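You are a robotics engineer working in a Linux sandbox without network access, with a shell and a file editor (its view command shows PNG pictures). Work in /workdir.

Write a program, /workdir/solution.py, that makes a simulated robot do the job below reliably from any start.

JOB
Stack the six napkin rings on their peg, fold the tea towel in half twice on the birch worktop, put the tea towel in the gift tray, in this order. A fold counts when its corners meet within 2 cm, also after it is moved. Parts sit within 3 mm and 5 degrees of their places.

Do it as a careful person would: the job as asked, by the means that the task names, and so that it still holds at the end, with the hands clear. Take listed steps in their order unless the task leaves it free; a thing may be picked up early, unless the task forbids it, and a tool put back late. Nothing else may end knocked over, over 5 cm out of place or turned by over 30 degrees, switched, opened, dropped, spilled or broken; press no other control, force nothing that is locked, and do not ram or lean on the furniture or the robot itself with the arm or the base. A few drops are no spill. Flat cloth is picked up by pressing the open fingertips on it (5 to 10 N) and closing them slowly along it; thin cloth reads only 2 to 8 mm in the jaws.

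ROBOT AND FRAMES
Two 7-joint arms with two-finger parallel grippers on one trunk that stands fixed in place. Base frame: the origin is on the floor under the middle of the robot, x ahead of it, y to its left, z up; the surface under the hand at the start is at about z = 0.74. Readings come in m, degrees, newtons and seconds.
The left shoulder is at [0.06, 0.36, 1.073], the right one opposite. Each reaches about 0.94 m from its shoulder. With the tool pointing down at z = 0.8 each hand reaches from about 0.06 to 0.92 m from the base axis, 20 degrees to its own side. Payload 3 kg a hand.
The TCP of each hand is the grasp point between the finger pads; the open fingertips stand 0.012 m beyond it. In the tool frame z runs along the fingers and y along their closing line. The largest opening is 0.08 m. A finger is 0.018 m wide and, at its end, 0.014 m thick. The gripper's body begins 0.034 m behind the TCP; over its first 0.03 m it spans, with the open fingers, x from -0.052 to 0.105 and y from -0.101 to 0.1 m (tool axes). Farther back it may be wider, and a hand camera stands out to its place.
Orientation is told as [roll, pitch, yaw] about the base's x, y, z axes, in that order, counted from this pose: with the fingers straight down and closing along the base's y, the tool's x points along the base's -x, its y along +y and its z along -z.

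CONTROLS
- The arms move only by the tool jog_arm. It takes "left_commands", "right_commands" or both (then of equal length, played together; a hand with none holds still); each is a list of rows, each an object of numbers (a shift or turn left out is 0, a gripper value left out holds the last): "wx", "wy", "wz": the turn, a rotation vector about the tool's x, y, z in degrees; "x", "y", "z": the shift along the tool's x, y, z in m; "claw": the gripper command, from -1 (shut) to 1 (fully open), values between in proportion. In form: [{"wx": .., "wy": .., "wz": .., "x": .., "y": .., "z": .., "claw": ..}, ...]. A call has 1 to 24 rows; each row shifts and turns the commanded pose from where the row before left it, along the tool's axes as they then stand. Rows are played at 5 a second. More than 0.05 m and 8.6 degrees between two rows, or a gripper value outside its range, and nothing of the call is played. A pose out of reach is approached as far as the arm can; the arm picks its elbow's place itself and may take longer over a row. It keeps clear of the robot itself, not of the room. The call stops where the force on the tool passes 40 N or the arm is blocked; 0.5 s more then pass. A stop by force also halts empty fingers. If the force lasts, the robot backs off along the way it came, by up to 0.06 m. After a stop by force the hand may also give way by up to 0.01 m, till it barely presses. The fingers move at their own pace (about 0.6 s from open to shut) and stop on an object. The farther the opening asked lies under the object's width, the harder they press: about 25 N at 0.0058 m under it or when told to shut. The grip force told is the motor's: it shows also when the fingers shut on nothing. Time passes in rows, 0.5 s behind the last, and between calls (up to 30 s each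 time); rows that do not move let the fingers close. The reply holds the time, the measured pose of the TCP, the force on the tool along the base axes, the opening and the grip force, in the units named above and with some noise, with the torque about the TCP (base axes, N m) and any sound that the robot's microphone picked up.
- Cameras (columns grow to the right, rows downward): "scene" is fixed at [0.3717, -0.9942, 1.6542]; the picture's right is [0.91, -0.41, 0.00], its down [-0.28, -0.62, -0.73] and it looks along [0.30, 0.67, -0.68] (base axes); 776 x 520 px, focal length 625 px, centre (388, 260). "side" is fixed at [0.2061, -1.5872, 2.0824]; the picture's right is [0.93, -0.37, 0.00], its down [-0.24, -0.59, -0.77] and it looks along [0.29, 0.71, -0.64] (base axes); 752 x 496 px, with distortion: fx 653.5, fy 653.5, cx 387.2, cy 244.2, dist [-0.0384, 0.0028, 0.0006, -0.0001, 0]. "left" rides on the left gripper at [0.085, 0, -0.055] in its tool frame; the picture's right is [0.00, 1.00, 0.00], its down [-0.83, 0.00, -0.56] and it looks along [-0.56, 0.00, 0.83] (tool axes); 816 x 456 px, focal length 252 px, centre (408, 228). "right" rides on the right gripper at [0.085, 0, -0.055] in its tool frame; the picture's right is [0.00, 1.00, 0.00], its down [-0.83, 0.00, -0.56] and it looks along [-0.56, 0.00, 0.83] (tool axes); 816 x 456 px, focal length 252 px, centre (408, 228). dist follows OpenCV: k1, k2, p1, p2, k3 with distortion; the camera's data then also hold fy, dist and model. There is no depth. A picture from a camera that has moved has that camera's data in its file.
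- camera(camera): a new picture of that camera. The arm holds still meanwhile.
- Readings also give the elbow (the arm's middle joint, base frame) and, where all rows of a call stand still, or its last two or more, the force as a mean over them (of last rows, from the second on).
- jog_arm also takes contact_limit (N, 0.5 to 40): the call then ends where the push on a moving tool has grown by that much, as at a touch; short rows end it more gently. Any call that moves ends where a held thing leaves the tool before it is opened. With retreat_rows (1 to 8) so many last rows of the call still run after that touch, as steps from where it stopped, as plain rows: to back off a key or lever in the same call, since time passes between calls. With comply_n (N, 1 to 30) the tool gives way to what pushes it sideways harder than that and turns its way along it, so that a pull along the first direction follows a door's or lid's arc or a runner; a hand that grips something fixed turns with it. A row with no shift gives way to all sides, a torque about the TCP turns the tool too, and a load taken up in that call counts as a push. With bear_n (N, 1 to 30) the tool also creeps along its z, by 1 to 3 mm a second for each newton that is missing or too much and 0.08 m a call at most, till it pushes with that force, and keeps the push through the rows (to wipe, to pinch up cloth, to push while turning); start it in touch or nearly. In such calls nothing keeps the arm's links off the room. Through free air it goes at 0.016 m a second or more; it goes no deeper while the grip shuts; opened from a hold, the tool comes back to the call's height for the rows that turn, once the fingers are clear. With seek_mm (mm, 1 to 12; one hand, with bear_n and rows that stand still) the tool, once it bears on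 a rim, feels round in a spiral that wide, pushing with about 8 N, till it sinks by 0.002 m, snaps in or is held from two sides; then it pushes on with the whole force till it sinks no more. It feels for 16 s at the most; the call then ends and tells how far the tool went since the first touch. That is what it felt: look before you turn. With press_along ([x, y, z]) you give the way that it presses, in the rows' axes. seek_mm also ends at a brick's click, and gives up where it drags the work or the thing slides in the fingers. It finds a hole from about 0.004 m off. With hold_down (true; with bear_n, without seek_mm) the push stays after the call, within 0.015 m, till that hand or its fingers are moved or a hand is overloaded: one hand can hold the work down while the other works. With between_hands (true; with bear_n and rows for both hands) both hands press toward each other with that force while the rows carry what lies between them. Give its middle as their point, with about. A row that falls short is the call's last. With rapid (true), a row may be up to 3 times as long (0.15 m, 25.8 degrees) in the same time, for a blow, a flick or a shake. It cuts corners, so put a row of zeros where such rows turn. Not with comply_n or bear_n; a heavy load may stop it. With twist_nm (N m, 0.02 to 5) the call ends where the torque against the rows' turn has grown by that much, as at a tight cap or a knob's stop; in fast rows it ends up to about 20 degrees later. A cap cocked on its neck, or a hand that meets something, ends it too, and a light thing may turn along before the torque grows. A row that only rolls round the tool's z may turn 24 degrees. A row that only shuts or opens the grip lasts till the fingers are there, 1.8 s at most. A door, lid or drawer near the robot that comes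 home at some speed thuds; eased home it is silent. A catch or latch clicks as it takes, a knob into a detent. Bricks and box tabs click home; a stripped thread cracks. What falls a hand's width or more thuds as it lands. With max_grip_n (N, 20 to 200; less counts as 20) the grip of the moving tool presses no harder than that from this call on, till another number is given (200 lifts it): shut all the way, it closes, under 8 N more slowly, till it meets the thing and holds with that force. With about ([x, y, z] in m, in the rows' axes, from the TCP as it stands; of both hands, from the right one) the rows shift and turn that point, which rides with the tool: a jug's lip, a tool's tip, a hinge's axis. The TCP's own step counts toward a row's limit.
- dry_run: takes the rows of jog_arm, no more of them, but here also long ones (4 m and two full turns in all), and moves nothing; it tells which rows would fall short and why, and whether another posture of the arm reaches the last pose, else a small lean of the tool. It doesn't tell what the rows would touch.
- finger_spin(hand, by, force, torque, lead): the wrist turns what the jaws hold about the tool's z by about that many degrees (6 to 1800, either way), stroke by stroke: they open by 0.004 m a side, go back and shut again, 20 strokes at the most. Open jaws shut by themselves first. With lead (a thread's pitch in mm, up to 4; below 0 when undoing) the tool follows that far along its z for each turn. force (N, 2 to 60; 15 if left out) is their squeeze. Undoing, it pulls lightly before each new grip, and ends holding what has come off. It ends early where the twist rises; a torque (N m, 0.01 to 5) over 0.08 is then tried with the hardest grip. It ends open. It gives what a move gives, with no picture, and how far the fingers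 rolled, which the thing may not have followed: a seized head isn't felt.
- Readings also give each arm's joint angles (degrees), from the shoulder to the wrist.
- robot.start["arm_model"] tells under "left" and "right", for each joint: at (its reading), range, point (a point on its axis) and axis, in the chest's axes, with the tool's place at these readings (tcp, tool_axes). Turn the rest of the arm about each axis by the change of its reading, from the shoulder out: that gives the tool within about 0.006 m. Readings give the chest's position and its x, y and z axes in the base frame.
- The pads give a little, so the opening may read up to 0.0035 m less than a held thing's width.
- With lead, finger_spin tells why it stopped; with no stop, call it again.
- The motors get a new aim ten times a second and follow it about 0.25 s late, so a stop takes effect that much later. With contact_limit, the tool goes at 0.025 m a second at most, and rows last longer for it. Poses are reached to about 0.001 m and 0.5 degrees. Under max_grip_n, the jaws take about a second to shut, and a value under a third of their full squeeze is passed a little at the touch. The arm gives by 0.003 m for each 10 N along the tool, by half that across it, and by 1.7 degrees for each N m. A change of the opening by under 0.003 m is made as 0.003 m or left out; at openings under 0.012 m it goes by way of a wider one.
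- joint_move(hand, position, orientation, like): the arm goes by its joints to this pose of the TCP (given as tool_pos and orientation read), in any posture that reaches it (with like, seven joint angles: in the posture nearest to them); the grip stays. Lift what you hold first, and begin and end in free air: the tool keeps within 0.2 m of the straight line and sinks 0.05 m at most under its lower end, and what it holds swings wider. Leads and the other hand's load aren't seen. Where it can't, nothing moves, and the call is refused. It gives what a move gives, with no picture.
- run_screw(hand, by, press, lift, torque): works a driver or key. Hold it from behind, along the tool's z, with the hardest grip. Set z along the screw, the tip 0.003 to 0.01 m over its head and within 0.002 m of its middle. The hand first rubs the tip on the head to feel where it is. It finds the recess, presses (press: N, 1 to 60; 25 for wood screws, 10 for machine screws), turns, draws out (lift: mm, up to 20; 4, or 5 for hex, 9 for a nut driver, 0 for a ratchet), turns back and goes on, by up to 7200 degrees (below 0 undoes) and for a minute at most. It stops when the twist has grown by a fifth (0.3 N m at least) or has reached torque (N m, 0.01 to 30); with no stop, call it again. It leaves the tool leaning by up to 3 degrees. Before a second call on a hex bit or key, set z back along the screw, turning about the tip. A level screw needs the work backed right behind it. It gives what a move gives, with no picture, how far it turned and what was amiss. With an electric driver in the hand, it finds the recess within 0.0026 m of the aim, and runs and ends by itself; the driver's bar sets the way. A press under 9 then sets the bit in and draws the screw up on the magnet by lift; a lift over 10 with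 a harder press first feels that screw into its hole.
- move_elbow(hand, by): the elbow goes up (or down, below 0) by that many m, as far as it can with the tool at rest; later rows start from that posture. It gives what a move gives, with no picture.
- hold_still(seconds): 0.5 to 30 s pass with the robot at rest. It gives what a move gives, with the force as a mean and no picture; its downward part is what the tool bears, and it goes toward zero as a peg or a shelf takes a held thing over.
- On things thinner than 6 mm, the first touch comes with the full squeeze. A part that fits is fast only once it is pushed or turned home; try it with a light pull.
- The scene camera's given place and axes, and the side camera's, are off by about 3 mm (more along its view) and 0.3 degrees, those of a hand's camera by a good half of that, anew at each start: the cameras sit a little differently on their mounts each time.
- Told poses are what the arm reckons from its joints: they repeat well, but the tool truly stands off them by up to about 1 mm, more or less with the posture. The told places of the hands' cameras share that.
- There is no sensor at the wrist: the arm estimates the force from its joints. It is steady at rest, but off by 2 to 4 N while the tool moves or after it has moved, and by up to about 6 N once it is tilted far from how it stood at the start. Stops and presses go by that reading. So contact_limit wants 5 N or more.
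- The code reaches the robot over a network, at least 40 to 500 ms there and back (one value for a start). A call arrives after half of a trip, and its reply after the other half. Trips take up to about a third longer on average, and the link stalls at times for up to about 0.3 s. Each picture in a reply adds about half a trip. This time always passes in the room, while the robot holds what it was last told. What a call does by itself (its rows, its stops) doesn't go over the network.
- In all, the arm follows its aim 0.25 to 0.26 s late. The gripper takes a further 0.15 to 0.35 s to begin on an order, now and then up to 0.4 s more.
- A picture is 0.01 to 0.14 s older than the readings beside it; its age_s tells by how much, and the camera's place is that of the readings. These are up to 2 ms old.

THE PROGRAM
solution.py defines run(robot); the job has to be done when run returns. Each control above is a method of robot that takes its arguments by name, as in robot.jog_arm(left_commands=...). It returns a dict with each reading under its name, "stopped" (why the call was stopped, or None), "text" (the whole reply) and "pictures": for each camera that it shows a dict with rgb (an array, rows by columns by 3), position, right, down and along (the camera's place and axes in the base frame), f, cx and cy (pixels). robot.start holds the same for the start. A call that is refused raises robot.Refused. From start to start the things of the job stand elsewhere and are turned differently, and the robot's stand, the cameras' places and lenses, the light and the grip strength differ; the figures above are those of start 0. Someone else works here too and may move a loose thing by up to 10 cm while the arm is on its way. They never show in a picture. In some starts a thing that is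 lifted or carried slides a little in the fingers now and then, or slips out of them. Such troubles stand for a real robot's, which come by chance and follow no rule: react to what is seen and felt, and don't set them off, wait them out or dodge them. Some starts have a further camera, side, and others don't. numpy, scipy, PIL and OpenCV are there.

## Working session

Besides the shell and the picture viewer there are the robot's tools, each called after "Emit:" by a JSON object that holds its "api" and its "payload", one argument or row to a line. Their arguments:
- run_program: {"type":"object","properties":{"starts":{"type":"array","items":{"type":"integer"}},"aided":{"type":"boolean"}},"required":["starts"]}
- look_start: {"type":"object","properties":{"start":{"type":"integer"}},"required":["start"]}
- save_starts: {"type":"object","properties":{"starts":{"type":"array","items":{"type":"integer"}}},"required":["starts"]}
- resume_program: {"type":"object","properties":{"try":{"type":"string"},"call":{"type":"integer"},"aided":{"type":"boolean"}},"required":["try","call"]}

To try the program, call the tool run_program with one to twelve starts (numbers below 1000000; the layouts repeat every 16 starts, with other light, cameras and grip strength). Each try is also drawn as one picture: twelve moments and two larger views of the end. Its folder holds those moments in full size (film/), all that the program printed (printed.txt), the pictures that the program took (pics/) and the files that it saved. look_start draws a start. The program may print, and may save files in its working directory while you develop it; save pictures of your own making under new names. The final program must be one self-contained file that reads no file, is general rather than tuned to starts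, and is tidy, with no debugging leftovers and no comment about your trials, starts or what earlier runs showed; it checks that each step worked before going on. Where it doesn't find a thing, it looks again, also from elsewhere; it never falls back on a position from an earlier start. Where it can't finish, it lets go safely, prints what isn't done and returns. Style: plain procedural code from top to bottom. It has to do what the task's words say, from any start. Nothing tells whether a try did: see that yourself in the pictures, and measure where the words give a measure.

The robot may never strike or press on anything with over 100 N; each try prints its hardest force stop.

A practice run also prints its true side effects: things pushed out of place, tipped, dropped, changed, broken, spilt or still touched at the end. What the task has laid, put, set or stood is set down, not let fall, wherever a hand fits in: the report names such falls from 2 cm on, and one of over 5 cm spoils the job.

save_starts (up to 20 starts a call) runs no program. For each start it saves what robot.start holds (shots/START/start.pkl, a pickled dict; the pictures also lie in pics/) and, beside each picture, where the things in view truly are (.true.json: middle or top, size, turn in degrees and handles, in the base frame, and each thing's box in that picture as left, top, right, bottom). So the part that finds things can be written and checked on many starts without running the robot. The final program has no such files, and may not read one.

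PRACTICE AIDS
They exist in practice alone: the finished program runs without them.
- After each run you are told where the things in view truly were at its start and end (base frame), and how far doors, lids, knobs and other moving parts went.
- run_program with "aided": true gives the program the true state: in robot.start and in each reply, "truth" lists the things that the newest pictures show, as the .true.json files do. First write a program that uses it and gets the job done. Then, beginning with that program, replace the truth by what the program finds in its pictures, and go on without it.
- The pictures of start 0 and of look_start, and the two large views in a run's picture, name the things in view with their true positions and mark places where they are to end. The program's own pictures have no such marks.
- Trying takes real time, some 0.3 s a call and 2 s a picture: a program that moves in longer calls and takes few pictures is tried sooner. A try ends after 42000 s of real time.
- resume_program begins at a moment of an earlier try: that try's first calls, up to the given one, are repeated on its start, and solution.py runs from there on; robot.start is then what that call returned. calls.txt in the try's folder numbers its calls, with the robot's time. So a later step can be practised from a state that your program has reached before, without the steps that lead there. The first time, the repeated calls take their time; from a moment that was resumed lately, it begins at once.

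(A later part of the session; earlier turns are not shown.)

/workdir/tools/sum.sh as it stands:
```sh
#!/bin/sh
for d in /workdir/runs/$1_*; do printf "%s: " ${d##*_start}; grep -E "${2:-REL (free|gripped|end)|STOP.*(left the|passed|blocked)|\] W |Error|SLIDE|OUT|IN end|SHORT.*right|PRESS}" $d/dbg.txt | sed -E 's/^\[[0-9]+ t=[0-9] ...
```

Emit:
{"api": "run_program", "payload": {
  "starts": [1440,1441,1443,1444,1445,1446,1447,1448,1451,1453,1454,1455],
  "aided": true
}}

```text
start 1440: the program ran to its end; ended at 387 s after 228 calls; force stops 0; side effects: none; picture: runs/052_start1440/film.png
truly, at the start (base frame, m): napkin ring middle [0.39, 0.337, 0.757], turned 148.0 degrees; napkin ring middle [0.395, 0.437, 0.754], turned 158.0 degrees; napkin ring middle [0.504, 0.313, 0.758], turned -130.0 degrees; napkin ring middle [0.493, 0.432, 0.758], turned 113.0 degrees; napkin ring middle [0.608, 0.268, 0.757], turned 7.0 degrees; napkin ring middle [0.564, 0.432, 0.758], turned -92.0 degrees; tea towel middle [0.677, 0.07, 0.741], its own corners [[0.897, 0.261, 0.741], [0.569, 0.333, 0.75], [0.465, -0.113, 0.741], [0.792, -0.187, 0.741]], 100% lying open; birch worktop top [0.748, -0.01, 0.74], turned -90.0 degrees; gift tray top [0.568, -0.409, 0.744], turned -91.0 degrees; wooden peg middle [0.67, 0.355, 0.818], turned -90.0 degrees; ring board middle [0.553, 0.355, 0.744], turned -90.0 degrees
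truly, at the end (base frame, m): napkin ring middle [0.67, 0.355, 0.846], turned 150.0 degrees; napkin ring middle [0.668, 0.356, 0.864], turned -135.0 degrees; napkin ring middle [0.669, 0.355, 0.792], turned -130.0 degrees; napkin ring middle [0.669, 0.355, 0.828], turned 113.0 degrees; napkin ring middle [0.669, 0.354, 0.81], turned -26.0 degrees; napkin ring middle [0.668, 0.355, 0.774], turned -93.0 degrees; tea towel middle [0.569, -0.406, 0.75], its own corners [[0.514, -0.288, 0.745], [0.513, -0.298, 0.75], [0.501, -0.288, 0.748], [0.502, -0.288, 0.746]], 26% lying open; birch worktop top [0.748, -0.01, 0.74], turned -90.0 degrees; gift tray top [0.568, -0.409, 0.744], turned -91.0 degrees; wooden peg middle [0.669, 0.355, 0.818], turned -90.0 degrees; ring board middle [0.553, 0.355, 0.744], turned -90.0 degrees; gift tray middle [0.568, -0.409, 0.752], turned -91.0 degrees
truly, parts that move: pink box inner wall turns from 90 (shut) to 0 (open) degrees: 0 at the start, 0 to 0 on the way, 0 at the end; pink box right front ear turns from 90 (shut) to 0 (open) degrees: -0 at the start, -0 to -0 on the way, -0 at the end; pink box wall top turns from 90 (shut) to 0 (open) degrees: -0 at the start, -0 to -0 on the way, -0 at the end
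Done: the rings are on the peg and the folded towel lies in the tray.

start 1441: the program ran to its end; ended at 397 s after 232 calls; force stops 0; side effects: none; picture: runs/052_start1441/film.png
truly, at the start (base frame, m): napkin ring middle [0.289, 0.271, 0.757], turned -130.0 degrees; napkin ring middle [0.307, 0.39, 0.755], turned 133.0 degrees; napkin ring middle [0.438, 0.257, 0.758], turned 174.0 degrees; napkin ring middle [0.404, 0.347, 0.758], turned -60.0 degrees; napkin ring middle [0.511, 0.219, 0.756], turned -48.0 degrees; napkin ring middle [0.57, 0.392, 0.756], turned 92.0 degrees; tea towel middle [0.688, 0.034, 0.742], its own corners [[0.859, 0.268, 0.741], [0.526, 0.261, 0.768], [0.522, -0.19, 0.741], [0.851, -0.191, 0.757]], 100% lying open; birch worktop top [0.648, -0.06, 0.74], turned -90.0 degrees; gift tray top [0.48, -0.49, 0.744], turned -101.0 degrees; wooden peg middle [0.57, 0.305, 0.818], turned -90.0 degrees; ring board middle [0.453, 0.305, 0.744], turned -90.0 degrees; card leaflet middle [0.942, -0.06, 0.873], turned -90.0 degrees
truly, at the end (base frame, m): napkin ring middle [0.569, 0.306, 0.864], turned -134.0 degrees; napkin ring middle [0.569, 0.306, 0.846], turned -162.0 degrees; napkin ring middle [0.569, 0.306, 0.81], turned 118.0 degrees; napkin ring middle [0.569, 0.306, 0.828], turned -122.0 degrees; napkin ring middle [0.569, 0.306, 0.792], turned 42.0 degrees; napkin ring middle [0.57, 0.305, 0.774], turned -160.0 degrees; tea towel middle [0.47, -0.5, 0.751], its own corners [[0.403, -0.385, 0.745], [0.405, -0.391, 0.75], [0.393, -0.394, 0.748], [0.392, -0.388, 0.746]], 25% lying open; birch worktop top [0.648, -0.06, 0.74], turned -90.0 degrees; gift tray top [0.48, -0.49, 0.744], turned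 -101.0 degrees; wooden peg middle [0.569, 0.306, 0.818], turned -89.0 degrees; ring board middle [0.453, 0.305, 0.744], turned -90.0 degrees; gift tray middle [0.48, -0.49, 0.752], turned -101.0 degrees
truly, parts that move: pink box inner wall turns from 90 (shut) to 0 (open) degrees: 0 at the start, 0 to 0 on the way, 0 at the end; pink box right front ear turns from 90 (shut) to 0 (open) degrees: -0 at the start, -0 to -0 on the way, -0 at the end; pink box wall top turns from 90 (shut) to 0 (open) degrees: -0 at the start, -0 to -0 on the way, -0 at the end
Done: the rings are on the peg and the folded towel lies in the tray.

start 1443: the program ran to its end; ended at 400 s after 230 calls; force stops 0; side effects: none; picture: runs/052_start1443/film.png
truly, at the start (base frame, m): napkin ring middle [0.427, 0.313, 0.758], turned 89.0 degrees; napkin ring middle [0.413, 0.426, 0.758], turned -155.0 degrees; napkin ring middle [0.504, 0.313, 0.758], turned -130.0 degrees; napkin ring middle [0.504, 0.397, 0.758], turned -60.0 degrees; napkin ring middle [0.576, 0.33, 0.759], turned 26.0 degrees; napkin ring middle [0.621, 0.439, 0.757], turned -83.0 degrees; tea towel middle [0.707, 0.111, 0.742], its own corners [[0.919, 0.31, 0.741], [0.589, 0.371, 0.75], [0.501, -0.08, 0.741], [0.832, -0.143, 0.741]], 100% lying open; birch worktop top [0.748, -0.01, 0.74], turned -90.0 degrees; gift tray top [0.612, -0.445, 0.744], turned -95.0 degrees; ring board middle [0.553, 0.355, 0.744], turned -90.0 degrees; wooden peg middle [0.636, 0.34, 0.82], turned -84.0 degrees
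truly, at the end (base frame, m): napkin ring middle [0.634, 0.341, 0.846], turned 11.0 degrees; napkin ring middle [0.634, 0.341, 0.864], turned 144.0 degrees; napkin ring middle [0.635, 0.34, 0.81], turned -129.0 degrees; napkin ring middle [0.635, 0.34, 0.828], turned -119.0 degrees; napkin ring middle [0.635, 0.34, 0.792], turned -36.0 degrees; napkin ring middle [0.635, 0.341, 0.774], turned 13.0 degrees; tea towel middle [0.609, -0.453, 0.75], its own corners [[0.551, -0.33, 0.745], [0.554, -0.336, 0.75], [0.54, -0.335, 0.748], [0.54, -0.333, 0.747]], 26% lying open; birch worktop top [0.748, -0.01, 0.74], turned -90.0 degrees; gift tray top [0.612, -0.445, 0.744], turned -95.0 degrees; wooden peg middle [0.635, 0.341, 0.818], turned -83.0 degrees; ring board middle [0.553, 0.355, 0.744], turned -90.0 degrees; gift tray middle [0.612, -0.445, 0.752], turned -95.0 degrees
truly, parts that move: pink box inner wall turns from 90 (shut) to 0 (open) degrees: 0 at the start, 0 to 0 on the way, 0 at the end; pink box wall top turns from 90 (shut) to 0 (open) degrees: -0 at the start, -0 to -0 on the way, -0 at the end; pink box right front ear turns from 90 (shut) to 0 (open) degrees: -0 at the start, -0 to -0 on the way, -0 at the end
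Done: the rings are on the peg and the folded towel lies in the tray.

start 1444: the program ran to its end; ended at 494 s after 278 calls; force stops 0; side effects: none; picture: runs/052_start1444/film.png
truly, at the start (base frame, m): napkin ring middle [0.356, 0.382, 0.758], turned 85.0 degrees; napkin ring middle [0.375, 0.461, 0.758], turned -79.0 degrees; napkin ring middle [0.453, 0.389, 0.758], turned 52.0 degrees; napkin ring middle [0.452, 0.468, 0.758], turned 40.0 degrees; napkin ring middle [0.519, 0.308, 0.755], turned -48.0 degrees; napkin ring middle [0.389, 0.31, 0.754], turned -151.0 degrees; tea towel middle [0.645, 0.144, 0.742], its own corners [[0.82, 0.376, 0.741], [0.484, 0.38, 0.75], [0.475, -0.079, 0.741], [0.811, -0.085, 0.741]], 100% lying open; birch worktop top [0.698, 0.04, 0.74], turned -90.0 degrees; gift tray top [0.581, -0.399, 0.744], turned -83.0 degrees; ring board middle [0.503, 0.405, 0.744], turned -90.0 degrees; wooden peg middle [0.619, 0.398, 0.819], turned -94.0 degrees
truly, at the end (base frame, m): napkin ring middle [0.62, 0.398, 0.864], turned 35.0 degrees; napkin ring middle [0.62, 0.399, 0.846], turned -159.0 degrees; napkin ring middle [0.619, 0.399, 0.774], turned -14.0 degrees; napkin ring middle [0.618, 0.398, 0.792], turned -11.0 degrees; napkin ring middle [0.62, 0.399, 0.81], turned -66.0 degrees; napkin ring middle [0.619, 0.399, 0.828], turned 166.0 degrees; tea towel middle [0.573, -0.401, 0.748], its own corners [[0.488, -0.294, 0.745], [0.488, -0.303, 0.75], [0.478, -0.306, 0.748], [0.479, -0.301, 0.747]], 26% lying open; birch worktop top [0.698, 0.04, 0.74], turned -90.0 degrees; gift tray top [0.581, -0.399, 0.744], turned -83.0 degrees; wooden peg middle [0.619, 0.399, 0.818], turned -94.0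 degrees; ring board middle [0.503, 0.405, 0.744], turned -90.0 degrees; gift tray middle [0.581, -0.399, 0.752], turned -83.0 degrees
truly, parts that move: pink box inner wall turns from 90 (shut) to 0 (open) degrees: 0 at the start, 0 to 0 on the way, 0 at the end; pink box wall top turns from 90 (shut) to 0 (open) degrees: -0 at the start, -0 to -0 on the way, -0 at the end; pink box right front ear turns from 90 (shut) to 0 (open) degrees: -0 at the start, -0 to -0 on the way, -0 at the end
Done: the rings are on the peg and the folded towel lies in the tray.

start 1445: the program ran to its end; ended at 476 s after 248 calls; force stops 0; side effects: none; picture: runs/052_start1445/film.png
truly, at the start (base frame, m): napkin ring middle [0.326, 0.313, 0.758], turned 90.0 degrees; napkin ring middle [0.313, 0.424, 0.758], turned 114.0 degrees; napkin ring middle [0.404, 0.313, 0.758], turned -130.0 degrees; napkin ring middle [0.56, 0.266, 0.757], turned 59.0 degrees; napkin ring middle [0.474, 0.351, 0.758], turned -86.0 degrees; napkin ring middle [0.511, 0.448, 0.754], turned 43.0 degrees; tea towel middle [0.587, 0.049, 0.741], its own corners [[0.771, 0.275, 0.741], [0.434, 0.289, 0.754], [0.41, -0.168, 0.741], [0.745, -0.185, 0.741]], 100% lying open; birch worktop top [0.648, -0.01, 0.74], turned -90.0 degrees; gift tray top [0.46, -0.387, 0.744], turned -91.0 degrees; wooden peg middle [0.57, 0.355, 0.818], turned -90.0 degrees; ring board middle [0.453, 0.355, 0.744], turned -90.0 degrees
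truly, at the end (base frame, m): napkin ring middle [0.571, 0.356, 0.846], turned 129.0 degrees; napkin ring middle [0.569, 0.355, 0.864], turned 74.0 degrees; napkin ring middle [0.569, 0.355, 0.828], turned -131.0 degrees; napkin ring middle [0.57, 0.355, 0.774], turned 110.0 degrees; napkin ring middle [0.571, 0.355, 0.792], turned -97.0 degrees; napkin ring middle [0.57, 0.355, 0.81], turned -26.0 degrees; tea towel middle [0.456, -0.386, 0.75], its own corners [[0.381, -0.271, 0.745], [0.381, -0.287, 0.75], [0.373, -0.286, 0.748], [0.372, -0.277, 0.747]], 26% lying open; birch worktop top [0.648, -0.01, 0.74], turned -90.0 degrees; gift tray top [0.46, -0.387, 0.744], turned -91.0 degrees; wooden peg middle [0.57, 0.355, 0.818], turned -90.0 degrees; gift tray middle [0.46, -0.387, 0.752], turned -91.0 degrees; ring board middle [0.453, 0.355, 0.744], turned -90.0 degrees
truly, parts that move: pink box inner wall turns from 90 (shut) to 0 (open) degrees: 0 at the start, 0 to 0 on the way, 0 at the end; pink box right front ear turns from 90 (shut) to 0 (open) degrees: -0 at the start, -0 to -0 on the way, -0 at the end; pink box wall top turns from 90 (shut) to 0 (open) degrees: -0 at the start, -0 to -0 on the way, -0 at the end
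Done: the rings are on the peg and the folded towel lies in the tray.

start 1446: the program ran to its end; ended at 456 s after 230 calls; force stops 0; side effects: none; picture: runs/052_start1446/film.png
truly, at the start (base frame, m): napkin ring middle [0.326, 0.388, 0.758], turned 89.0 degrees; napkin ring middle [0.305, 0.479, 0.758], turned -91.0 degrees; napkin ring middle [0.404, 0.413, 0.758], turned -130.0 degrees; napkin ring middle [0.374, 0.515, 0.758], turned 130.0 degrees; napkin ring middle [0.517, 0.366, 0.756], turned 34.0 degrees; napkin ring middle [0.457, 0.527, 0.758], turned -139.0 degrees; tea towel middle [0.563, 0.186, 0.742], its own corners [[0.786, 0.373, 0.741], [0.46, 0.451, 0.75], [0.348, 0.006, 0.741], [0.674, -0.074, 0.741]], 100% lying open; birch worktop top [0.648, 0.09, 0.74], turned -90.0 degrees; gift tray top [0.474, -0.325, 0.744], turned -83.0 degrees; ring board middle [0.453, 0.455, 0.744], turned -90.0 degrees; wooden peg middle [0.57, 0.455, 0.818], turned -90.0 degrees; card leaflet middle [0.942, 0.09, 0.873], turned -90.0 degrees; gift tray middle [0.474, -0.325, 0.752], turned -83.0 degrees
truly, at the end (base frame, m): napkin ring middle [0.569, 0.454, 0.846], turned 90.0 degrees; napkin ring middle [0.57, 0.455, 0.864], turned -91.0 degrees; napkin ring middle [0.57, 0.454, 0.792], turned -130.0 degrees; napkin ring middle [0.57, 0.454, 0.828], turned 131.0 degrees; napkin ring middle [0.571, 0.454, 0.81], turned -25.0 degrees; napkin ring middle [0.57, 0.454, 0.774], turned -144.0 degrees; tea towel middle [0.473, -0.327, 0.749], its own corners [[0.382, -0.228, 0.745], [0.382, -0.232, 0.75], [0.373, -0.233, 0.748], [0.373, -0.237, 0.746]], 26% lying open; birch worktop top [0.648, 0.09, 0.74], turned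 -90.0 degrees; gift tray top [0.474, -0.325, 0.744], turned -83.0 degrees; wooden peg middle [0.57, 0.454, 0.818], turned -90.0 degrees; gift tray middle [0.474, -0.325, 0.752], turned -83.0 degrees; ring board middle [0.453, 0.455, 0.744], turned -90.0 degrees
truly, parts that move: pink box inner wall turns from 90 (shut) to 0 (open) degrees: 0 at the start, 0 to 0 on the way, 0 at the end; pink box right front ear turns from 90 (shut) to 0 (open) degrees: -0 at the start, -0 to -0 on the way, -0 at the end; pink box wall top turns from 90 (shut) to 0 (open) degrees: -0 at the start, -0 to -0 on the way, -0 at the end
Done: the rings are on the peg and the folded towel lies in the tray.

start 1447: the program ran to its end; ended at 433 s after 245 calls; force stops 0; side effects: none; picture: runs/052_start1447/film.png
truly, at the start (base frame, m): napkin ring middle [0.359, 0.253, 0.758], turned -152.0 degrees; napkin ring middle [0.354, 0.367, 0.758], turned 29.0 degrees; napkin ring middle [0.454, 0.263, 0.758], turned -130.0 degrees; napkin ring middle [0.454, 0.347, 0.758], turned -61.0 degrees; napkin ring middle [0.579, 0.218, 0.757], turned -15.0 degrees; napkin ring middle [0.598, 0.392, 0.756], turned -46.0 degrees; tea towel middle [0.646, 0.064, 0.742], its own corners [[0.816, 0.3, 0.741], [0.48, 0.297, 0.75], [0.481, -0.163, 0.741], [0.817, -0.161, 0.741]], 100% lying open; birch worktop top [0.698, -0.06, 0.74], turned -90.0 degrees; gift tray top [0.504, -0.473, 0.744], turned -101.0 degrees; wooden peg middle [0.614, 0.282, 0.82], turned -97.0 degrees; ring board middle [0.503, 0.305, 0.744], turned -90.0 degrees
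truly, at the end (base frame, m): napkin ring middle [0.613, 0.283, 0.846], turned -74.0 degrees; napkin ring middle [0.614, 0.282, 0.864], turned 18.0 degrees; napkin ring middle [0.612, 0.282, 0.792], turned -23.0 degrees; napkin ring middle [0.613, 0.282, 0.81], turned -110.0 degrees; napkin ring middle [0.614, 0.283, 0.828], turned -14.0 degrees; napkin ring middle [0.613, 0.282, 0.774], turned 47.0 degrees; tea towel middle [0.494, -0.472, 0.75], its own corners [[0.447, -0.341, 0.745], [0.439, -0.357, 0.75], [0.434, -0.355, 0.748], [0.433, -0.351, 0.747]], 26% lying open; birch worktop top [0.698, -0.06, 0.74], turned -90.0 degrees; gift tray top [0.504, -0.473, 0.744], turned -101.0 degrees; wooden peg middle [0.613, 0.283, 0.818], turned -97.0 degrees; ring board middle [0.503, 0.305, 0.744], turned -90.0 degrees; gift tray middle [0.504, -0.473, 0.752], turned -101.0 degrees
truly, parts that move: pink box inner wall turns from 90 (shut) to 0 (open) degrees: 0 at the start, 0 to 0 on the way, 0 at the end; pink box right front ear turns from 90 (shut) to 0 (open) degrees: -0 at the start, -0 to -0 on the way, -0 at the end; pink box wall top turns from 90 (shut) to 0 (open) degrees: -0 at the start, -0 to -0 on the way, -0 at the end
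Done: the rings are on the peg and the folded towel lies in the tray.

start 1448: the program ran to its end; ended at 499 s after 232 calls; force stops 0; side effects: none; picture: runs/052_start1448/film.png
truly, at the start (base frame, m): napkin ring middle [0.307, 0.413, 0.758], turned -69.0 degrees; napkin ring middle [0.29, 0.497, 0.757], turned -50.0 degrees; napkin ring middle [0.415, 0.412, 0.758], turned 127.0 degrees; napkin ring middle [0.397, 0.544, 0.755], turned -93.0 degrees; napkin ring middle [0.509, 0.369, 0.758], turned 179.0 degrees; napkin ring middle [0.482, 0.497, 0.758], turned 80.0 degrees; tea towel middle [0.604, 0.188, 0.741], its own corners [[0.824, 0.378, 0.741], [0.497, 0.452, 0.75], [0.391, 0.005, 0.741], [0.718, -0.071, 0.741]], 100% lying open; birch worktop top [0.648, 0.09, 0.74], turned -90.0 degrees; gift tray top [0.483, -0.333, 0.744], turned -81.0 degrees; wooden peg middle [0.554, 0.444, 0.819], turned -94.0 degrees; ring board middle [0.453, 0.455, 0.744], turned -90.0 degrees
truly, at the end (base frame, m): napkin ring middle [0.552, 0.447, 0.846], turned -28.0 degrees; napkin ring middle [0.552, 0.447, 0.864], turned -38.0 degrees; napkin ring middle [0.554, 0.446, 0.792], turned 71.0 degrees; napkin ring middle [0.552, 0.446, 0.81], turned -174.0 degrees; napkin ring middle [0.552, 0.447, 0.828], turned 148.0 degrees; napkin ring middle [0.553, 0.446, 0.774], turned 101.0 degrees; tea towel middle [0.481, -0.331, 0.749], its own corners [[0.39, -0.226, 0.745], [0.388, -0.24, 0.749], [0.381, -0.244, 0.748], [0.381, -0.238, 0.747]], 26% lying open; birch worktop top [0.648, 0.09, 0.74], turned -90.0 degrees; gift tray top [0.483, -0.333, 0.744], turned -81.0 degrees; wooden peg middle [0.553, 0.447, 0.818], turned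 -93.0 degrees; gift tray middle [0.483, -0.333, 0.752], turned -81.0 degrees; ring board middle [0.453, 0.455, 0.744], turned -90.0 degrees
truly, parts that move: pink box inner wall turns from 90 (shut) to 0 (open) degrees: 0 at the start, 0 to 0 on the way, 0 at the end; pink box wall top turns from 90 (shut) to 0 (open) degrees: -0 at the start, -0 to -0 on the way, -0 at the end; pink box right front ear turns from 90 (shut) to 0 (open) degrees: -0 at the start, -0 to -0 on the way, -0 at the end
Done: the rings are on the peg and the folded towel lies in the tray.

start 1451: the program ran to its end; ended at 548 s after 249 calls; force stops 0; side effects: none; picture: runs/052_start1451/film.png
truly, at the start (base frame, m): napkin ring middle [0.39, 0.25, 0.757], turned -177.0 degrees; napkin ring middle [0.388, 0.387, 0.754], turned 5.0 degrees; napkin ring middle [0.503, 0.22, 0.757], turned -115.0 degrees; napkin ring middle [0.451, 0.359, 0.758], turned 85.0 degrees; napkin ring middle [0.596, 0.217, 0.757], turned 147.0 degrees; napkin ring middle [0.617, 0.394, 0.755], turned -157.0 degrees; tea towel middle [0.705, 0.051, 0.742], its own corners [[0.899, 0.268, 0.741], [0.565, 0.299, 0.75], [0.517, -0.157, 0.741], [0.851, -0.191, 0.741]], 100% lying open; birch worktop top [0.748, -0.06, 0.74], turned -90.0 degrees; gift tray top [0.559, -0.47, 0.744], turned -84.0 degrees; wooden peg middle [0.664, 0.285, 0.82], turned -91.0 degrees; ring board middle [0.553, 0.305, 0.744], turned -90.0 degrees
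truly, at the end (base frame, m): napkin ring middle [0.662, 0.287, 0.846], turned 173.0 degrees; napkin ring middle [0.663, 0.287, 0.864], turned 73.0 degrees; napkin ring middle [0.662, 0.288, 0.792], turned -22.0 degrees; napkin ring middle [0.663, 0.289, 0.828], turned 48.0 degrees; napkin ring middle [0.662, 0.287, 0.81], turned 75.0 degrees; napkin ring middle [0.663, 0.287, 0.774], turned 110.0 degrees; tea towel middle [0.555, -0.458, 0.753], its own corners [[0.458, -0.366, 0.745], [0.46, -0.381, 0.75], [0.45, -0.376, 0.748], [0.452, -0.371, 0.747]], 24% lying open; birch worktop top [0.748, -0.06, 0.74], turned -90.0 degrees; gift tray top [0.559, -0.47, 0.744], turned -84.0 degrees; wooden peg middle [0.662, 0.287, 0.818], turned -90.0 degrees; ring board middle [0.553, 0.305, 0.744], turned -90.0 degrees; gift tray middle [0.559, -0.47, 0.752], turned -84.0 degrees
truly, parts that move: pink box inner wall turns from 90 (shut) to 0 (open) degrees: 0 at the start, 0 to 0 on the way, 0 at the end; pink box right front ear turns from 90 (shut) to 0 (open) degrees: -0 at the start, -0 to -0 on the way, -0 at the end; pink box wall top turns from 90 (shut) to 0 (open) degrees: -0 at the start, -0 to -0 on the way, -0 at the end
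Done: the rings are on the peg and the folded towel lies in the tray.

start 1453: the program ran to its end; ended at 271 s after 183 calls; force stops 0; side effects: none; picture: runs/052_start1453/film.png
truly, at the start (base frame, m): napkin ring middle [0.426, 0.313, 0.758], turned 90.0 degrees; napkin ring middle [0.426, 0.397, 0.758], turned 160.0 degrees; napkin ring middle [0.516, 0.284, 0.759], turned -46.0 degrees; napkin ring middle [0.499, 0.43, 0.758], turned 19.0 degrees; napkin ring middle [0.611, 0.267, 0.756], turned -160.0 degrees; napkin ring middle [0.582, 0.397, 0.758], turned 80.0 degrees; tea towel middle [0.646, 0.073, 0.741], its own corners [[0.867, 0.263, 0.741], [0.539, 0.338, 0.75], [0.433, -0.109, 0.741], [0.761, -0.186, 0.741]], 100% lying open; birch worktop top [0.748, -0.01, 0.74], turned -90.0 degrees; gift tray top [0.535, -0.429, 0.744], turned -84.0 degrees; wooden peg middle [0.67, 0.355, 0.818], turned -90.0 degrees; ring board middle [0.553, 0.355, 0.744], turned -90.0 degrees; gift tray middle [0.535, -0.429, 0.752], turned -84.0 degrees
truly, at the end (base frame, m): napkin ring middle [0.669, 0.357, 0.846], turned 52.0 degrees; napkin ring middle [0.669, 0.356, 0.864], turned 103.0 degrees; napkin ring middle [0.669, 0.356, 0.828], turned -85.0 degrees; napkin ring middle [0.669, 0.355, 0.81], turned -10.0 degrees; napkin ring middle [0.67, 0.355, 0.792], turned 137.0 degrees; napkin ring middle [0.669, 0.356, 0.774], turned 90.0 degrees; tea towel middle [0.591, 0.027, 0.742], its own corners [[0.764, 0.136, 0.743], [0.428, 0.139, 0.743], [0.426, 0.139, 0.741], [0.763, 0.135, 0.741]], 52% lying open; birch worktop top [0.748, -0.01, 0.74], turned -90.0 degrees; gift tray top [0.535, -0.429, 0.744], turned -84.0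 degrees; card leaflet middle [1.042, -0.01, 0.873], turned -90.0 degrees; gift tray middle [0.535, -0.429, 0.752], turned -84.0 degrees
Not done: folding the towel, putting the towel in the tray, because a hand cannot get to its place (None).

start 1454: the program ran to its end; ended at 413 s after 236 calls; force stops 0; side effects: none; picture: runs/052_start1454/film.png
truly, at the start (base frame, m): napkin ring middle [0.381, 0.271, 0.755], turned 112.0 degrees; napkin ring middle [0.426, 0.347, 0.758], turned 160.0 degrees; napkin ring middle [0.469, 0.216, 0.755], turned 92.0 degrees; napkin ring middle [0.504, 0.347, 0.758], turned -60.0 degrees; napkin ring middle [0.581, 0.263, 0.759], turned 9.0 degrees; napkin ring middle [0.582, 0.347, 0.758], turned 80.0 degrees; tea towel middle [0.667, 0.009, 0.741], its own corners [[0.864, 0.223, 0.741], [0.53, 0.259, 0.75], [0.476, -0.197, 0.741], [0.81, -0.235, 0.741]], 100% lying open; birch worktop top [0.748, -0.06, 0.74], turned -90.0 degrees; gift tray top [0.567, -0.487, 0.744], turned -85.0 degrees; ring board middle [0.553, 0.305, 0.744], turned -90.0 degrees; wooden peg middle [0.67, 0.305, 0.818], turned -90.0 degrees; gift tray middle [0.567, -0.487, 0.752], turned -85.0 degrees
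truly, at the end (base frame, m): napkin ring middle [0.669, 0.306, 0.864], turned 109.0 degrees; napkin ring middle [0.669, 0.305, 0.846], turned 101.0 degrees; napkin ring middle [0.67, 0.305, 0.828], turned 172.0 degrees; napkin ring middle [0.669, 0.306, 0.81], turned -87.0 degrees; napkin ring middle [0.67, 0.306, 0.774], turned -1.0 degrees; napkin ring middle [0.67, 0.305, 0.792], turned 90.0 degrees; tea towel middle [0.549, -0.491, 0.75], its own corners [[0.45, -0.405, 0.745], [0.452, -0.408, 0.75], [0.443, -0.414, 0.748], [0.44, -0.407, 0.747]], 25% lying open; birch worktop top [0.748, -0.06, 0.74], turned -90.0 degrees; gift tray top [0.567, -0.487, 0.744], turned -85.0 degrees; wooden peg middle [0.67, 0.305, 0.818], turned -90.0 degrees; ring board middle [0.553, 0.305, 0.744], turned -90.0 degrees; gift tray middle [0.567, -0.487, 0.752], turned -85.0 degrees
truly, parts that move: pink box inner wall turns from 90 (shut) to 0 (open) degrees: 0 at the start, 0 to 0 on the way, 0 at the end
Done: the rings are on the peg and the folded towel lies in the tray.

start 1455: the program ran to its end; ended at 444 s after 245 calls; force stops 0; side effects: none; picture: runs/052_start1455/film.png
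truly, at the start (base frame, m): napkin ring middle [0.326, 0.229, 0.754], turned 1.0 degrees; napkin ring middle [0.408, 0.23, 0.758], turned -162.0 degrees; napkin ring middle [0.493, 0.27, 0.759], turned 40.0 degrees; napkin ring middle [0.428, 0.371, 0.758], turned 22.0 degrees; napkin ring middle [0.595, 0.214, 0.756], turned -114.0 degrees; napkin ring middle [0.524, 0.398, 0.755], turned 9.0 degrees; tea towel middle [0.635, 0.043, 0.742], its own corners [[0.834, 0.256, 0.741], [0.501, 0.295, 0.75], [0.442, -0.16, 0.741], [0.776, -0.202, 0.741]], 100% lying open; birch worktop top [0.698, -0.06, 0.74], turned -90.0 degrees; gift tray top [0.481, -0.413, 0.744], turned -92.0 degrees; wooden peg middle [0.615, 0.294, 0.819], turned -90.0 degrees; ring board middle [0.503, 0.305, 0.744], turned -90.0 degrees; gift tray middle [0.481, -0.413, 0.752], turned -92.0 degrees
truly, at the end (base frame, m): napkin ring middle [0.613, 0.296, 0.864], turned 128.0 degrees; napkin ring middle [0.613, 0.297, 0.846], turned -131.0 degrees; napkin ring middle [0.614, 0.297, 0.792], turned 78.0 degrees; napkin ring middle [0.614, 0.296, 0.828], turned -46.0 degrees; napkin ring middle [0.613, 0.297, 0.81], turned -114.0 degrees; napkin ring middle [0.615, 0.296, 0.774], turned -61.0 degrees; tea towel middle [0.476, -0.416, 0.749], its own corners [[0.413, -0.293, 0.745], [0.406, -0.308, 0.75], [0.4, -0.306, 0.748], [0.401, -0.298, 0.747]], 26% lying open; birch worktop top [0.698, -0.06, 0.74], turned -90.0 degrees; gift tray top [0.481, -0.413, 0.744], turned -92.0 degrees; wooden peg middle [0.614, 0.296, 0.818], turned -90.0 degrees; ring board middle [0.503, 0.305, 0.744], turned -90.0 degrees; gift tray middle [0.481, -0.413, 0.752], turned -92.0 degrees
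Done: the rings are on the peg and the folded towel lies in the tray.
```

```bash
cd /workdir; tools/sum.sh 052; tail -8 runs/052_start1453/dbg.txt | cut -c1-330
```

```text
1440: free [-4 -6 4 5] [1 3 -1 -3] max 12|SLIDE [-68 -144] -8 0.0|STOP the held thing left the tool; the commanded pos|gripped [-2 -9 5 7] [5 -9 2 3] max 19|SHORT {'right': [-0.0 0.0 -0.004 0.4 0.297 -0.107]} |W 6.9|OUT [111 124]|end [-6 -6 7 6] [3 -7 2 2] max 16|IN end y [120 110 120 120] z [5 10 8 6]|
1441: free [-6 -4 5 6] [4 -1 -4 1] max 14|SLIDE [-99 -237] -15 0.0|gripped [-6 -5 4 7] [6 -3 -5 2] max 15|W 7.8|OUT [106 124]|end [-4 -7 4 6] [5 0 -5 0] max 14|IN end y [88 83 78 83] z [5 10 8 6]|
1443: free [-6 -5 5 6] [2 2 -2 -2] max 12|SLIDE [-2 -180] -10 0.0|STOP the held thing left the tool; the commanded pos|gripped [-5 -8 6 7] [4 -5 -1 1] max 17|W 5.9|OUT [101 130]|end [-4 -8 6 6] [4 -2 -2 0] max 15|IN end y [109 104 103 105] z [5 10 8 7]|
1444: free [-5 -4 5 6] [3 0 -3 0] max 12|SLIDE [-90 -134] 5 0.0|gripped [-6 -4 5 5] [7 -5 -5 3] max 17|W 5.3|OUT [105 135]|SLIDE [-1 9] -9 -0.0|end [-6 -4 6 4] [6 -3 -4 1] max 16|IN end y [116 107 105 110] z [5 10 8 7]|
1445: STOP the held thing left the tool; the commanded pos|free [-4 -7 4 6] [1 0 -2 0] max 13|SLIDE [-170 -123] -5 0.0|STOP the held thing left the tool; the commanded pos|gripped [-3 -7 4 6] [4 -7 -1 4] max 17|W 7.4|OUT [94 146]|SLIDE [0 17] -3 -0.0|end [-4 -4 4 5] [9 -7 -6 3] max 17|IN end y [115 99 99 108] z [5 10 8 7]|
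1446: free [-6 -4 5 5] [0 3 1 -3] max 12|SLIDE [-195 -64] 3 0.0|STOP the held thing left the tool; the commanded pos|gripped [-5 -6 5 6] [1 -2 2 -1] max 13|SHORT {'right': [0.0 -0.0 -0.002 0.2 0.076 0.21]} {'|W 6.7|OUT [98 127]|end [-5 -5 5 5] [4 0 0 -4] max 13|IN end y [107 104 104 100] z [5 10 8 6]|
1447: free [-5 -6 4 5] [2 2 -1 -3] max 12|SLIDE [-76 -199] -16 0.0|STOP the held thing left the tool; the commanded pos|gripped [-6 -4 4 6] [6 -9 2 1] max 16|SHORT {'right': [-0.001 0.0 -0.01 0.2 0.079 -0.118]}|PRESS failed [array([  0.481   -0.5619   0.767  -11.|W 6.3|OUT [99 135]|SLIDE [-3 23] 1 -0.0|end [-7 -2 3 5] [11 -6 -5 -1] max 19|IN end y [119 101 102 106] z [5 10 8 7]|
1448: free [-7 -5 4 6] [3 2 -3 -2] max 14|SLIDE [-197 -73] 3 0.0|STOP the held thing left the tool; the commanded pos|gripped [-6 -6 4 7] [5 -3 -2 1] max 14|W 6.9|OUT [98 125]|end [-7 -2 5 4] [10 -3 -6 0] max 20|IN end y [120 107 104 110] z [5 9 8 7]|
1451: free [-2 -6 4 4] [1 1 1 -3] max 11|SLIDE [-112 -190] 0 0.0|STOP the held thing left the tool; the commanded pos|gripped [-3 -5 5 4] [6 -9 1 2] max 15|SHORT {'right': [-0.001 0.001 -0.006 -0.1 -0.09 -0.1|W 6.8|OUT [99 127]|end [-4 -4 5 3] [7 -8 -2 3] max 16|IN end y [114 99 105 110] z [5 10 8 7]|
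1453: SHORT {'left': [0.0 -0.022 0.033 0.0 0.0 0.0] 'right|SHORT {'left': [0.003 -0.018 0.024 -0.0 -0.0 0.1] 'r|
1454: STOP the held thing left the tool; the commanded pos|free [-4 -5 4 6] [1 0 -2 1] max 12|SLIDE [-96 -224] 1 0.0|STOP the held thing left the tool; the commanded pos|gripped [-5 -4 5 5] [5 -4 -5 5] max 15|W 6.5|OUT [119 126]|end [-4 -6 4 6] [3 0 -5 2] max 12|IN end y [92 89 84 91] z [5 10 8 7]|
1455: STOP the held thing left the tool; the commanded pos|STOP the held thing left the tool; the commanded pos|free [-5 -4 5 6] [3 1 -3 -1] max 12|SLIDE [-147 -146] -7 0.0|gripped [-5 -6 5 7] [5 -5 -2 2] max 16|SHORT {'right': [-0.001 0.0 -0.003 0.3 -0.1 0.004]} |W 7.4|OUT [99 124]|end [-8 -1 5 4] [9 -7 -5 3] max 19|IN end y [118 102 104 112] z [5 10 8 7]|
[155 t=219] bare 0.000
[163 t=231] joint_move [3.9, 3.9, 2.5, 124.9, -0.2, 51.1, 6.3] [0.1631, 0.3491, 1.3832]
[166 t=234] see [336, 460] [595, -9] yaw -0.6 miss 2 [[423, -237], [761, -241], [766, 221], [428, 223]] true [[765, 219, 741], [428, 223, 741], [422, -237, 741], [759, -242, 741]] top 0.743 d [337, 337, 461, 460, 571, 571]
[169 t=238] bare 0.000
[174 t=247] pinch1 across [-210, -213, 210, 210] along [33, -305, -307, 30] z [1, 1, 1, 1] w [2.3, 2.1]
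[180 t=266] SHORT {'left': [0.0, -0.022, 0.033, 0.0, 0.0, 0.0], 'right': [0.0, -0.019, 0.033, 0.0, 0.0, 0.0]} {'step': 0.012} [30.3, 83.9, 10.2, 26.1, -11.0, 70.1, 35.2]
[181 t=267] SHORT {'left': [0.003, -0.018, 0.024, -0.0, -0.0, 0.1], 'right': [0.0, -0.01, 0.017, 0.0, 0.0, 0.0]} {'step': 0.012} [31.1, 81.5, 7.9, 29.1, -8.6, 69.5, 35.3]
[183 t=271] end, real time 997.5349652767181
```

```bash
cd /workdir && ls && wc -l src/* && cat src/f_cloth.py
```

```text
build.sh
exp
old
pics
runs
shots
solution.py
src
start0
tools
view
   99 src/a_head.py
  251 src/b_vision.py
  180 src/c_flat.py
  154 src/d_motion.py
  122 src/dbg.py
  240 src/e_rings.py
  149 src/f_cloth.py
  219 src/g_towel.py
   36 src/z_run.py
 1450 total
# ---------------------------------------------------------------- seeing and handling cloth

LOOK_HEIGHT, HOVER_HEIGHT, CLEAR_HEIGHT, TOUCH_HEIGHT = 1.08, TOP + 0.12, TOP + 0.05, TOP + 0.018
HALF_SIZE, PACKET_SIZE = TOWEL_SIZE * [1, 0.5], TOWEL_SIZE * 0.5


def abreast(middle, half_gap, angle, yaws, leans=(0.0, 0.0)):
    """Poses of both hands either side of a point; at angle zero the left hand is on the left, and they lean toward x."""
    ahead, aside = turn2(angle).T
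    return {hand: pose(middle + side * half_gap * with_height(aside, 0.0), angle + yaw, lean * ahead)
            for hand, side, yaw, lean in zip(HANDS, (1, -1), yaws, leans)}


def look_down(cell, centre):
    """Views from both hands, side by side over a place."""
    rise(cell, HANDS, TRAVEL_HEIGHT)
    straighten(cell)
    middle = with_height(np.clip(centre - [0.085, 0], [0.42, -0.12], [0.66, 0.14]), LOOK_HEIGHT)
    goal = abreast(middle, 0.15, 0.0, (0.0, 0.0))
    parted = {hand: at_height(hand_pose(cell, hand), LOOK_HEIGHT) for hand in HANDS}
    gap = max(0.3 - (parted['left'][1] - parted['right'][1]), 0.0)
    parted['left'][1] += gap / 2
    parted['right'][1] -= gap / 2
    travel(cell, {hand: [parted[hand], goal[hand]] for hand in HANDS}, width=0.08)
    return [look(cell, hand) for hand in HANDS]


def see_cloth(cell, near, size, tolerance, heading=0.0):
    """The towel, expected at that size near a place; looks from elsewhere if its corners do not fit the size."""
    found = []
    for shift in ((0.0, 0.0), (0.0, 0.03), (-0.04, -0.04), (0.04, 0.0)):
        cloth = find_cloth(look_down(cell, near + shift), cell['board'], size, heading)
        if cloth is None:
            continue
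        if cloth['miss'] < tolerance and np.linalg.norm(cloth['centre'] - near) < 0.08:
            return cloth
        found.append(cloth)
        near = cloth['centre']
    if not found:
        raise GiveUp('the towel was not found lying flat at %d x %d cm' % tuple(100 * size))
    return min(found, key=lambda cloth: cloth['miss'])


def see_tray(cell):
    rise(cell, ['right'], TRAVEL_HEIGHT)
    views = []
    for place in ((0.45, -0.38), (0.55, -0.45), (0.42, -0.25)):
        travel(cell, {'right': [pose((*place, LOOK_HEIGHT))]}, width=0.08)
        views.append(look(cell, 'right'))
        cell['tray'] = find_tray(views)
        if cell['tray']:
            return
    raise GiveUp('the gift tray was not found')


def free_stretch(cell):
    """The y of the tray's left edge and of the board's right edge, between which the worktop is free."""
    return rectangle_corners(*cell['tray'], TRAY_SIZE)[:, 1].max(), cell['board'][:, 1].min()


def hover(cell, places, width, cloth):
    """Bring hands from high up to just above their places; returns whether the cloth still lies as it was seen."""
    paths = {}
    for hand, place in places.items():
        now = hand_pose(cell, hand)
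        paths[hand] = [np.array([place[0], now[1], now[2] - 0.04, *place[3:]]), at_height(place, HOVER_HEIGHT)]
    travel(cell, paths, width=width)
    return bare_share([look(cell, hand) for hand in places], cloth['corners']) < 0.04


def press(cell, places, force):
    """Set the fingertips on the cloth and bear on it; returns whether they got down to it."""
    travel(cell, {hand: [at_height(place, CLEAR_HEIGHT)] for hand, place in places.items()}, step=0.03)
    move(cell, {hand: [at_height(place, TOUCH_HEIGHT)] for hand, place in places.items()}, step=0.01, contact_limit=12)
    play(cell, {hand: [{}] * 6 for hand in places}, bear_n=force)
    return all(hand_pose(cell, hand)[2] < TOP + 0.026 for hand in places)


def slide(cell, cloth, starts, ends):
    """Draw the cloth along the worktop under open fingertips; returns whether it was there to be drawn."""
    there = hover(cell, starts, 0.08, cloth) and press(cell, starts, 5)
    if there:
        move(cell, {hand: [at_height(end, hand_pose(cell, hand)[2])] for hand, end in ends.items()}, step=0.01, bear_n=5)
    rise(cell, ends, HOVER_HEIGHT)
    return there


def holds_cloth(cell, hands):
    return all(0.001 < opening(cell, hand) < 0.014 for hand in hands)


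def pinch(cell, hands, force, drift):
    """Close the fingers slowly along the cloth; a drift of 1 or -1 keeps one of them on its spot."""
    for _ in range(4):
        rows = []
        for gap in np.arange(max(opening(cell, hand) for hand in hands) - 0.006, 0.007 if drift else 0.011, -0.006):
            rows += [{'y': 0.003 * drift}] * abs(drift) + [{'claw': claw_for(gap)}]
        if not play(cell, {hand: rows + [{'claw': -1.0}, {}] for hand in hands}, bear_n=force):
            break
    return holds_cloth(cell, hands)


def smooth_out(cell, hands, width, force, drift):
    """Undo a pinch: open the fingers slowly along the cloth."""
    rows = [{}] * 5
    for gap in np.arange(width, 0.012, -0.008)[::-1]:
        rows += [{'y': -0.004 * drift}] * abs(drift) + [{'claw': claw_for(gap)}]
    play(cell, {hand: rows for hand in hands}, bear_n=force)


def take_pleat(cell, cloth, places, width, force, drift=0):
    """Gather a pleat in each hand; if that fails, smooth it out again and return False."""
    if not (hover(cell, places, width, cloth) and press(cell, places, force)):
        return False
    if pinch(cell, places, force, drift):
        return True
    smooth_out(cell, places, width, 6, drift)
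    return False


def draw(cell, paths, step=0.04):
    """Move hands that hold the towel through their poses, going on after a stop; returns whether they still hold it."""
    for _ in range(3):
        if move(cell, paths, step=step) or not holds_cloth(cell, paths):
            return holds_cloth(cell, paths)
        hand, path = next(iter(paths.items()))
        reached = np.linalg.norm(np.array(path)[:, :3] - hand_pose(cell, hand)[:3], axis=1).argmin()
        paths = {hand: path[reached:] for hand, path in paths.items()}
    raise GiveUp('the towel cannot be carried to its place (%s)' % cell['now']['stopped'])


def carry(cell, stations, half_gap, yaws, step):
    """Move both hands as if joined by a bar, through stations (x, y, z, angle, left lean, right lean)."""
    stations = np.array(stations, float)
    way = []
    for begin, end in zip(stations[:-1], stations[1:]):
        length = np.linalg.norm((end - begin) * [1, 1, 1, np.radians(1.5 * half_gap), 0.002, 0.002])
        way += [abreast(one[:3], half_gap, one[3], yaws, one[4:]) for one in np.linspace(begin, end, int(length / step) + 2)[1:]]
    if not draw(cell, {hand: [poses[hand] for poses in way] for hand in HANDS}):
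        raise GiveUp('the towel slipped out of the fingers')


def release_crease(cell, width, onward):
    """Open the fingers and take them off the crease in the direction of laying."""
    set_opening(cell, HANDS, width)
    beyond = {hand: hand_pose(cell, hand) + pose(onward) for hand in HANDS}
    travel(cell, {hand: [place, at_height(place, TOP + 0.06)] for hand, place in beyond.items()}, step=0.012)
```

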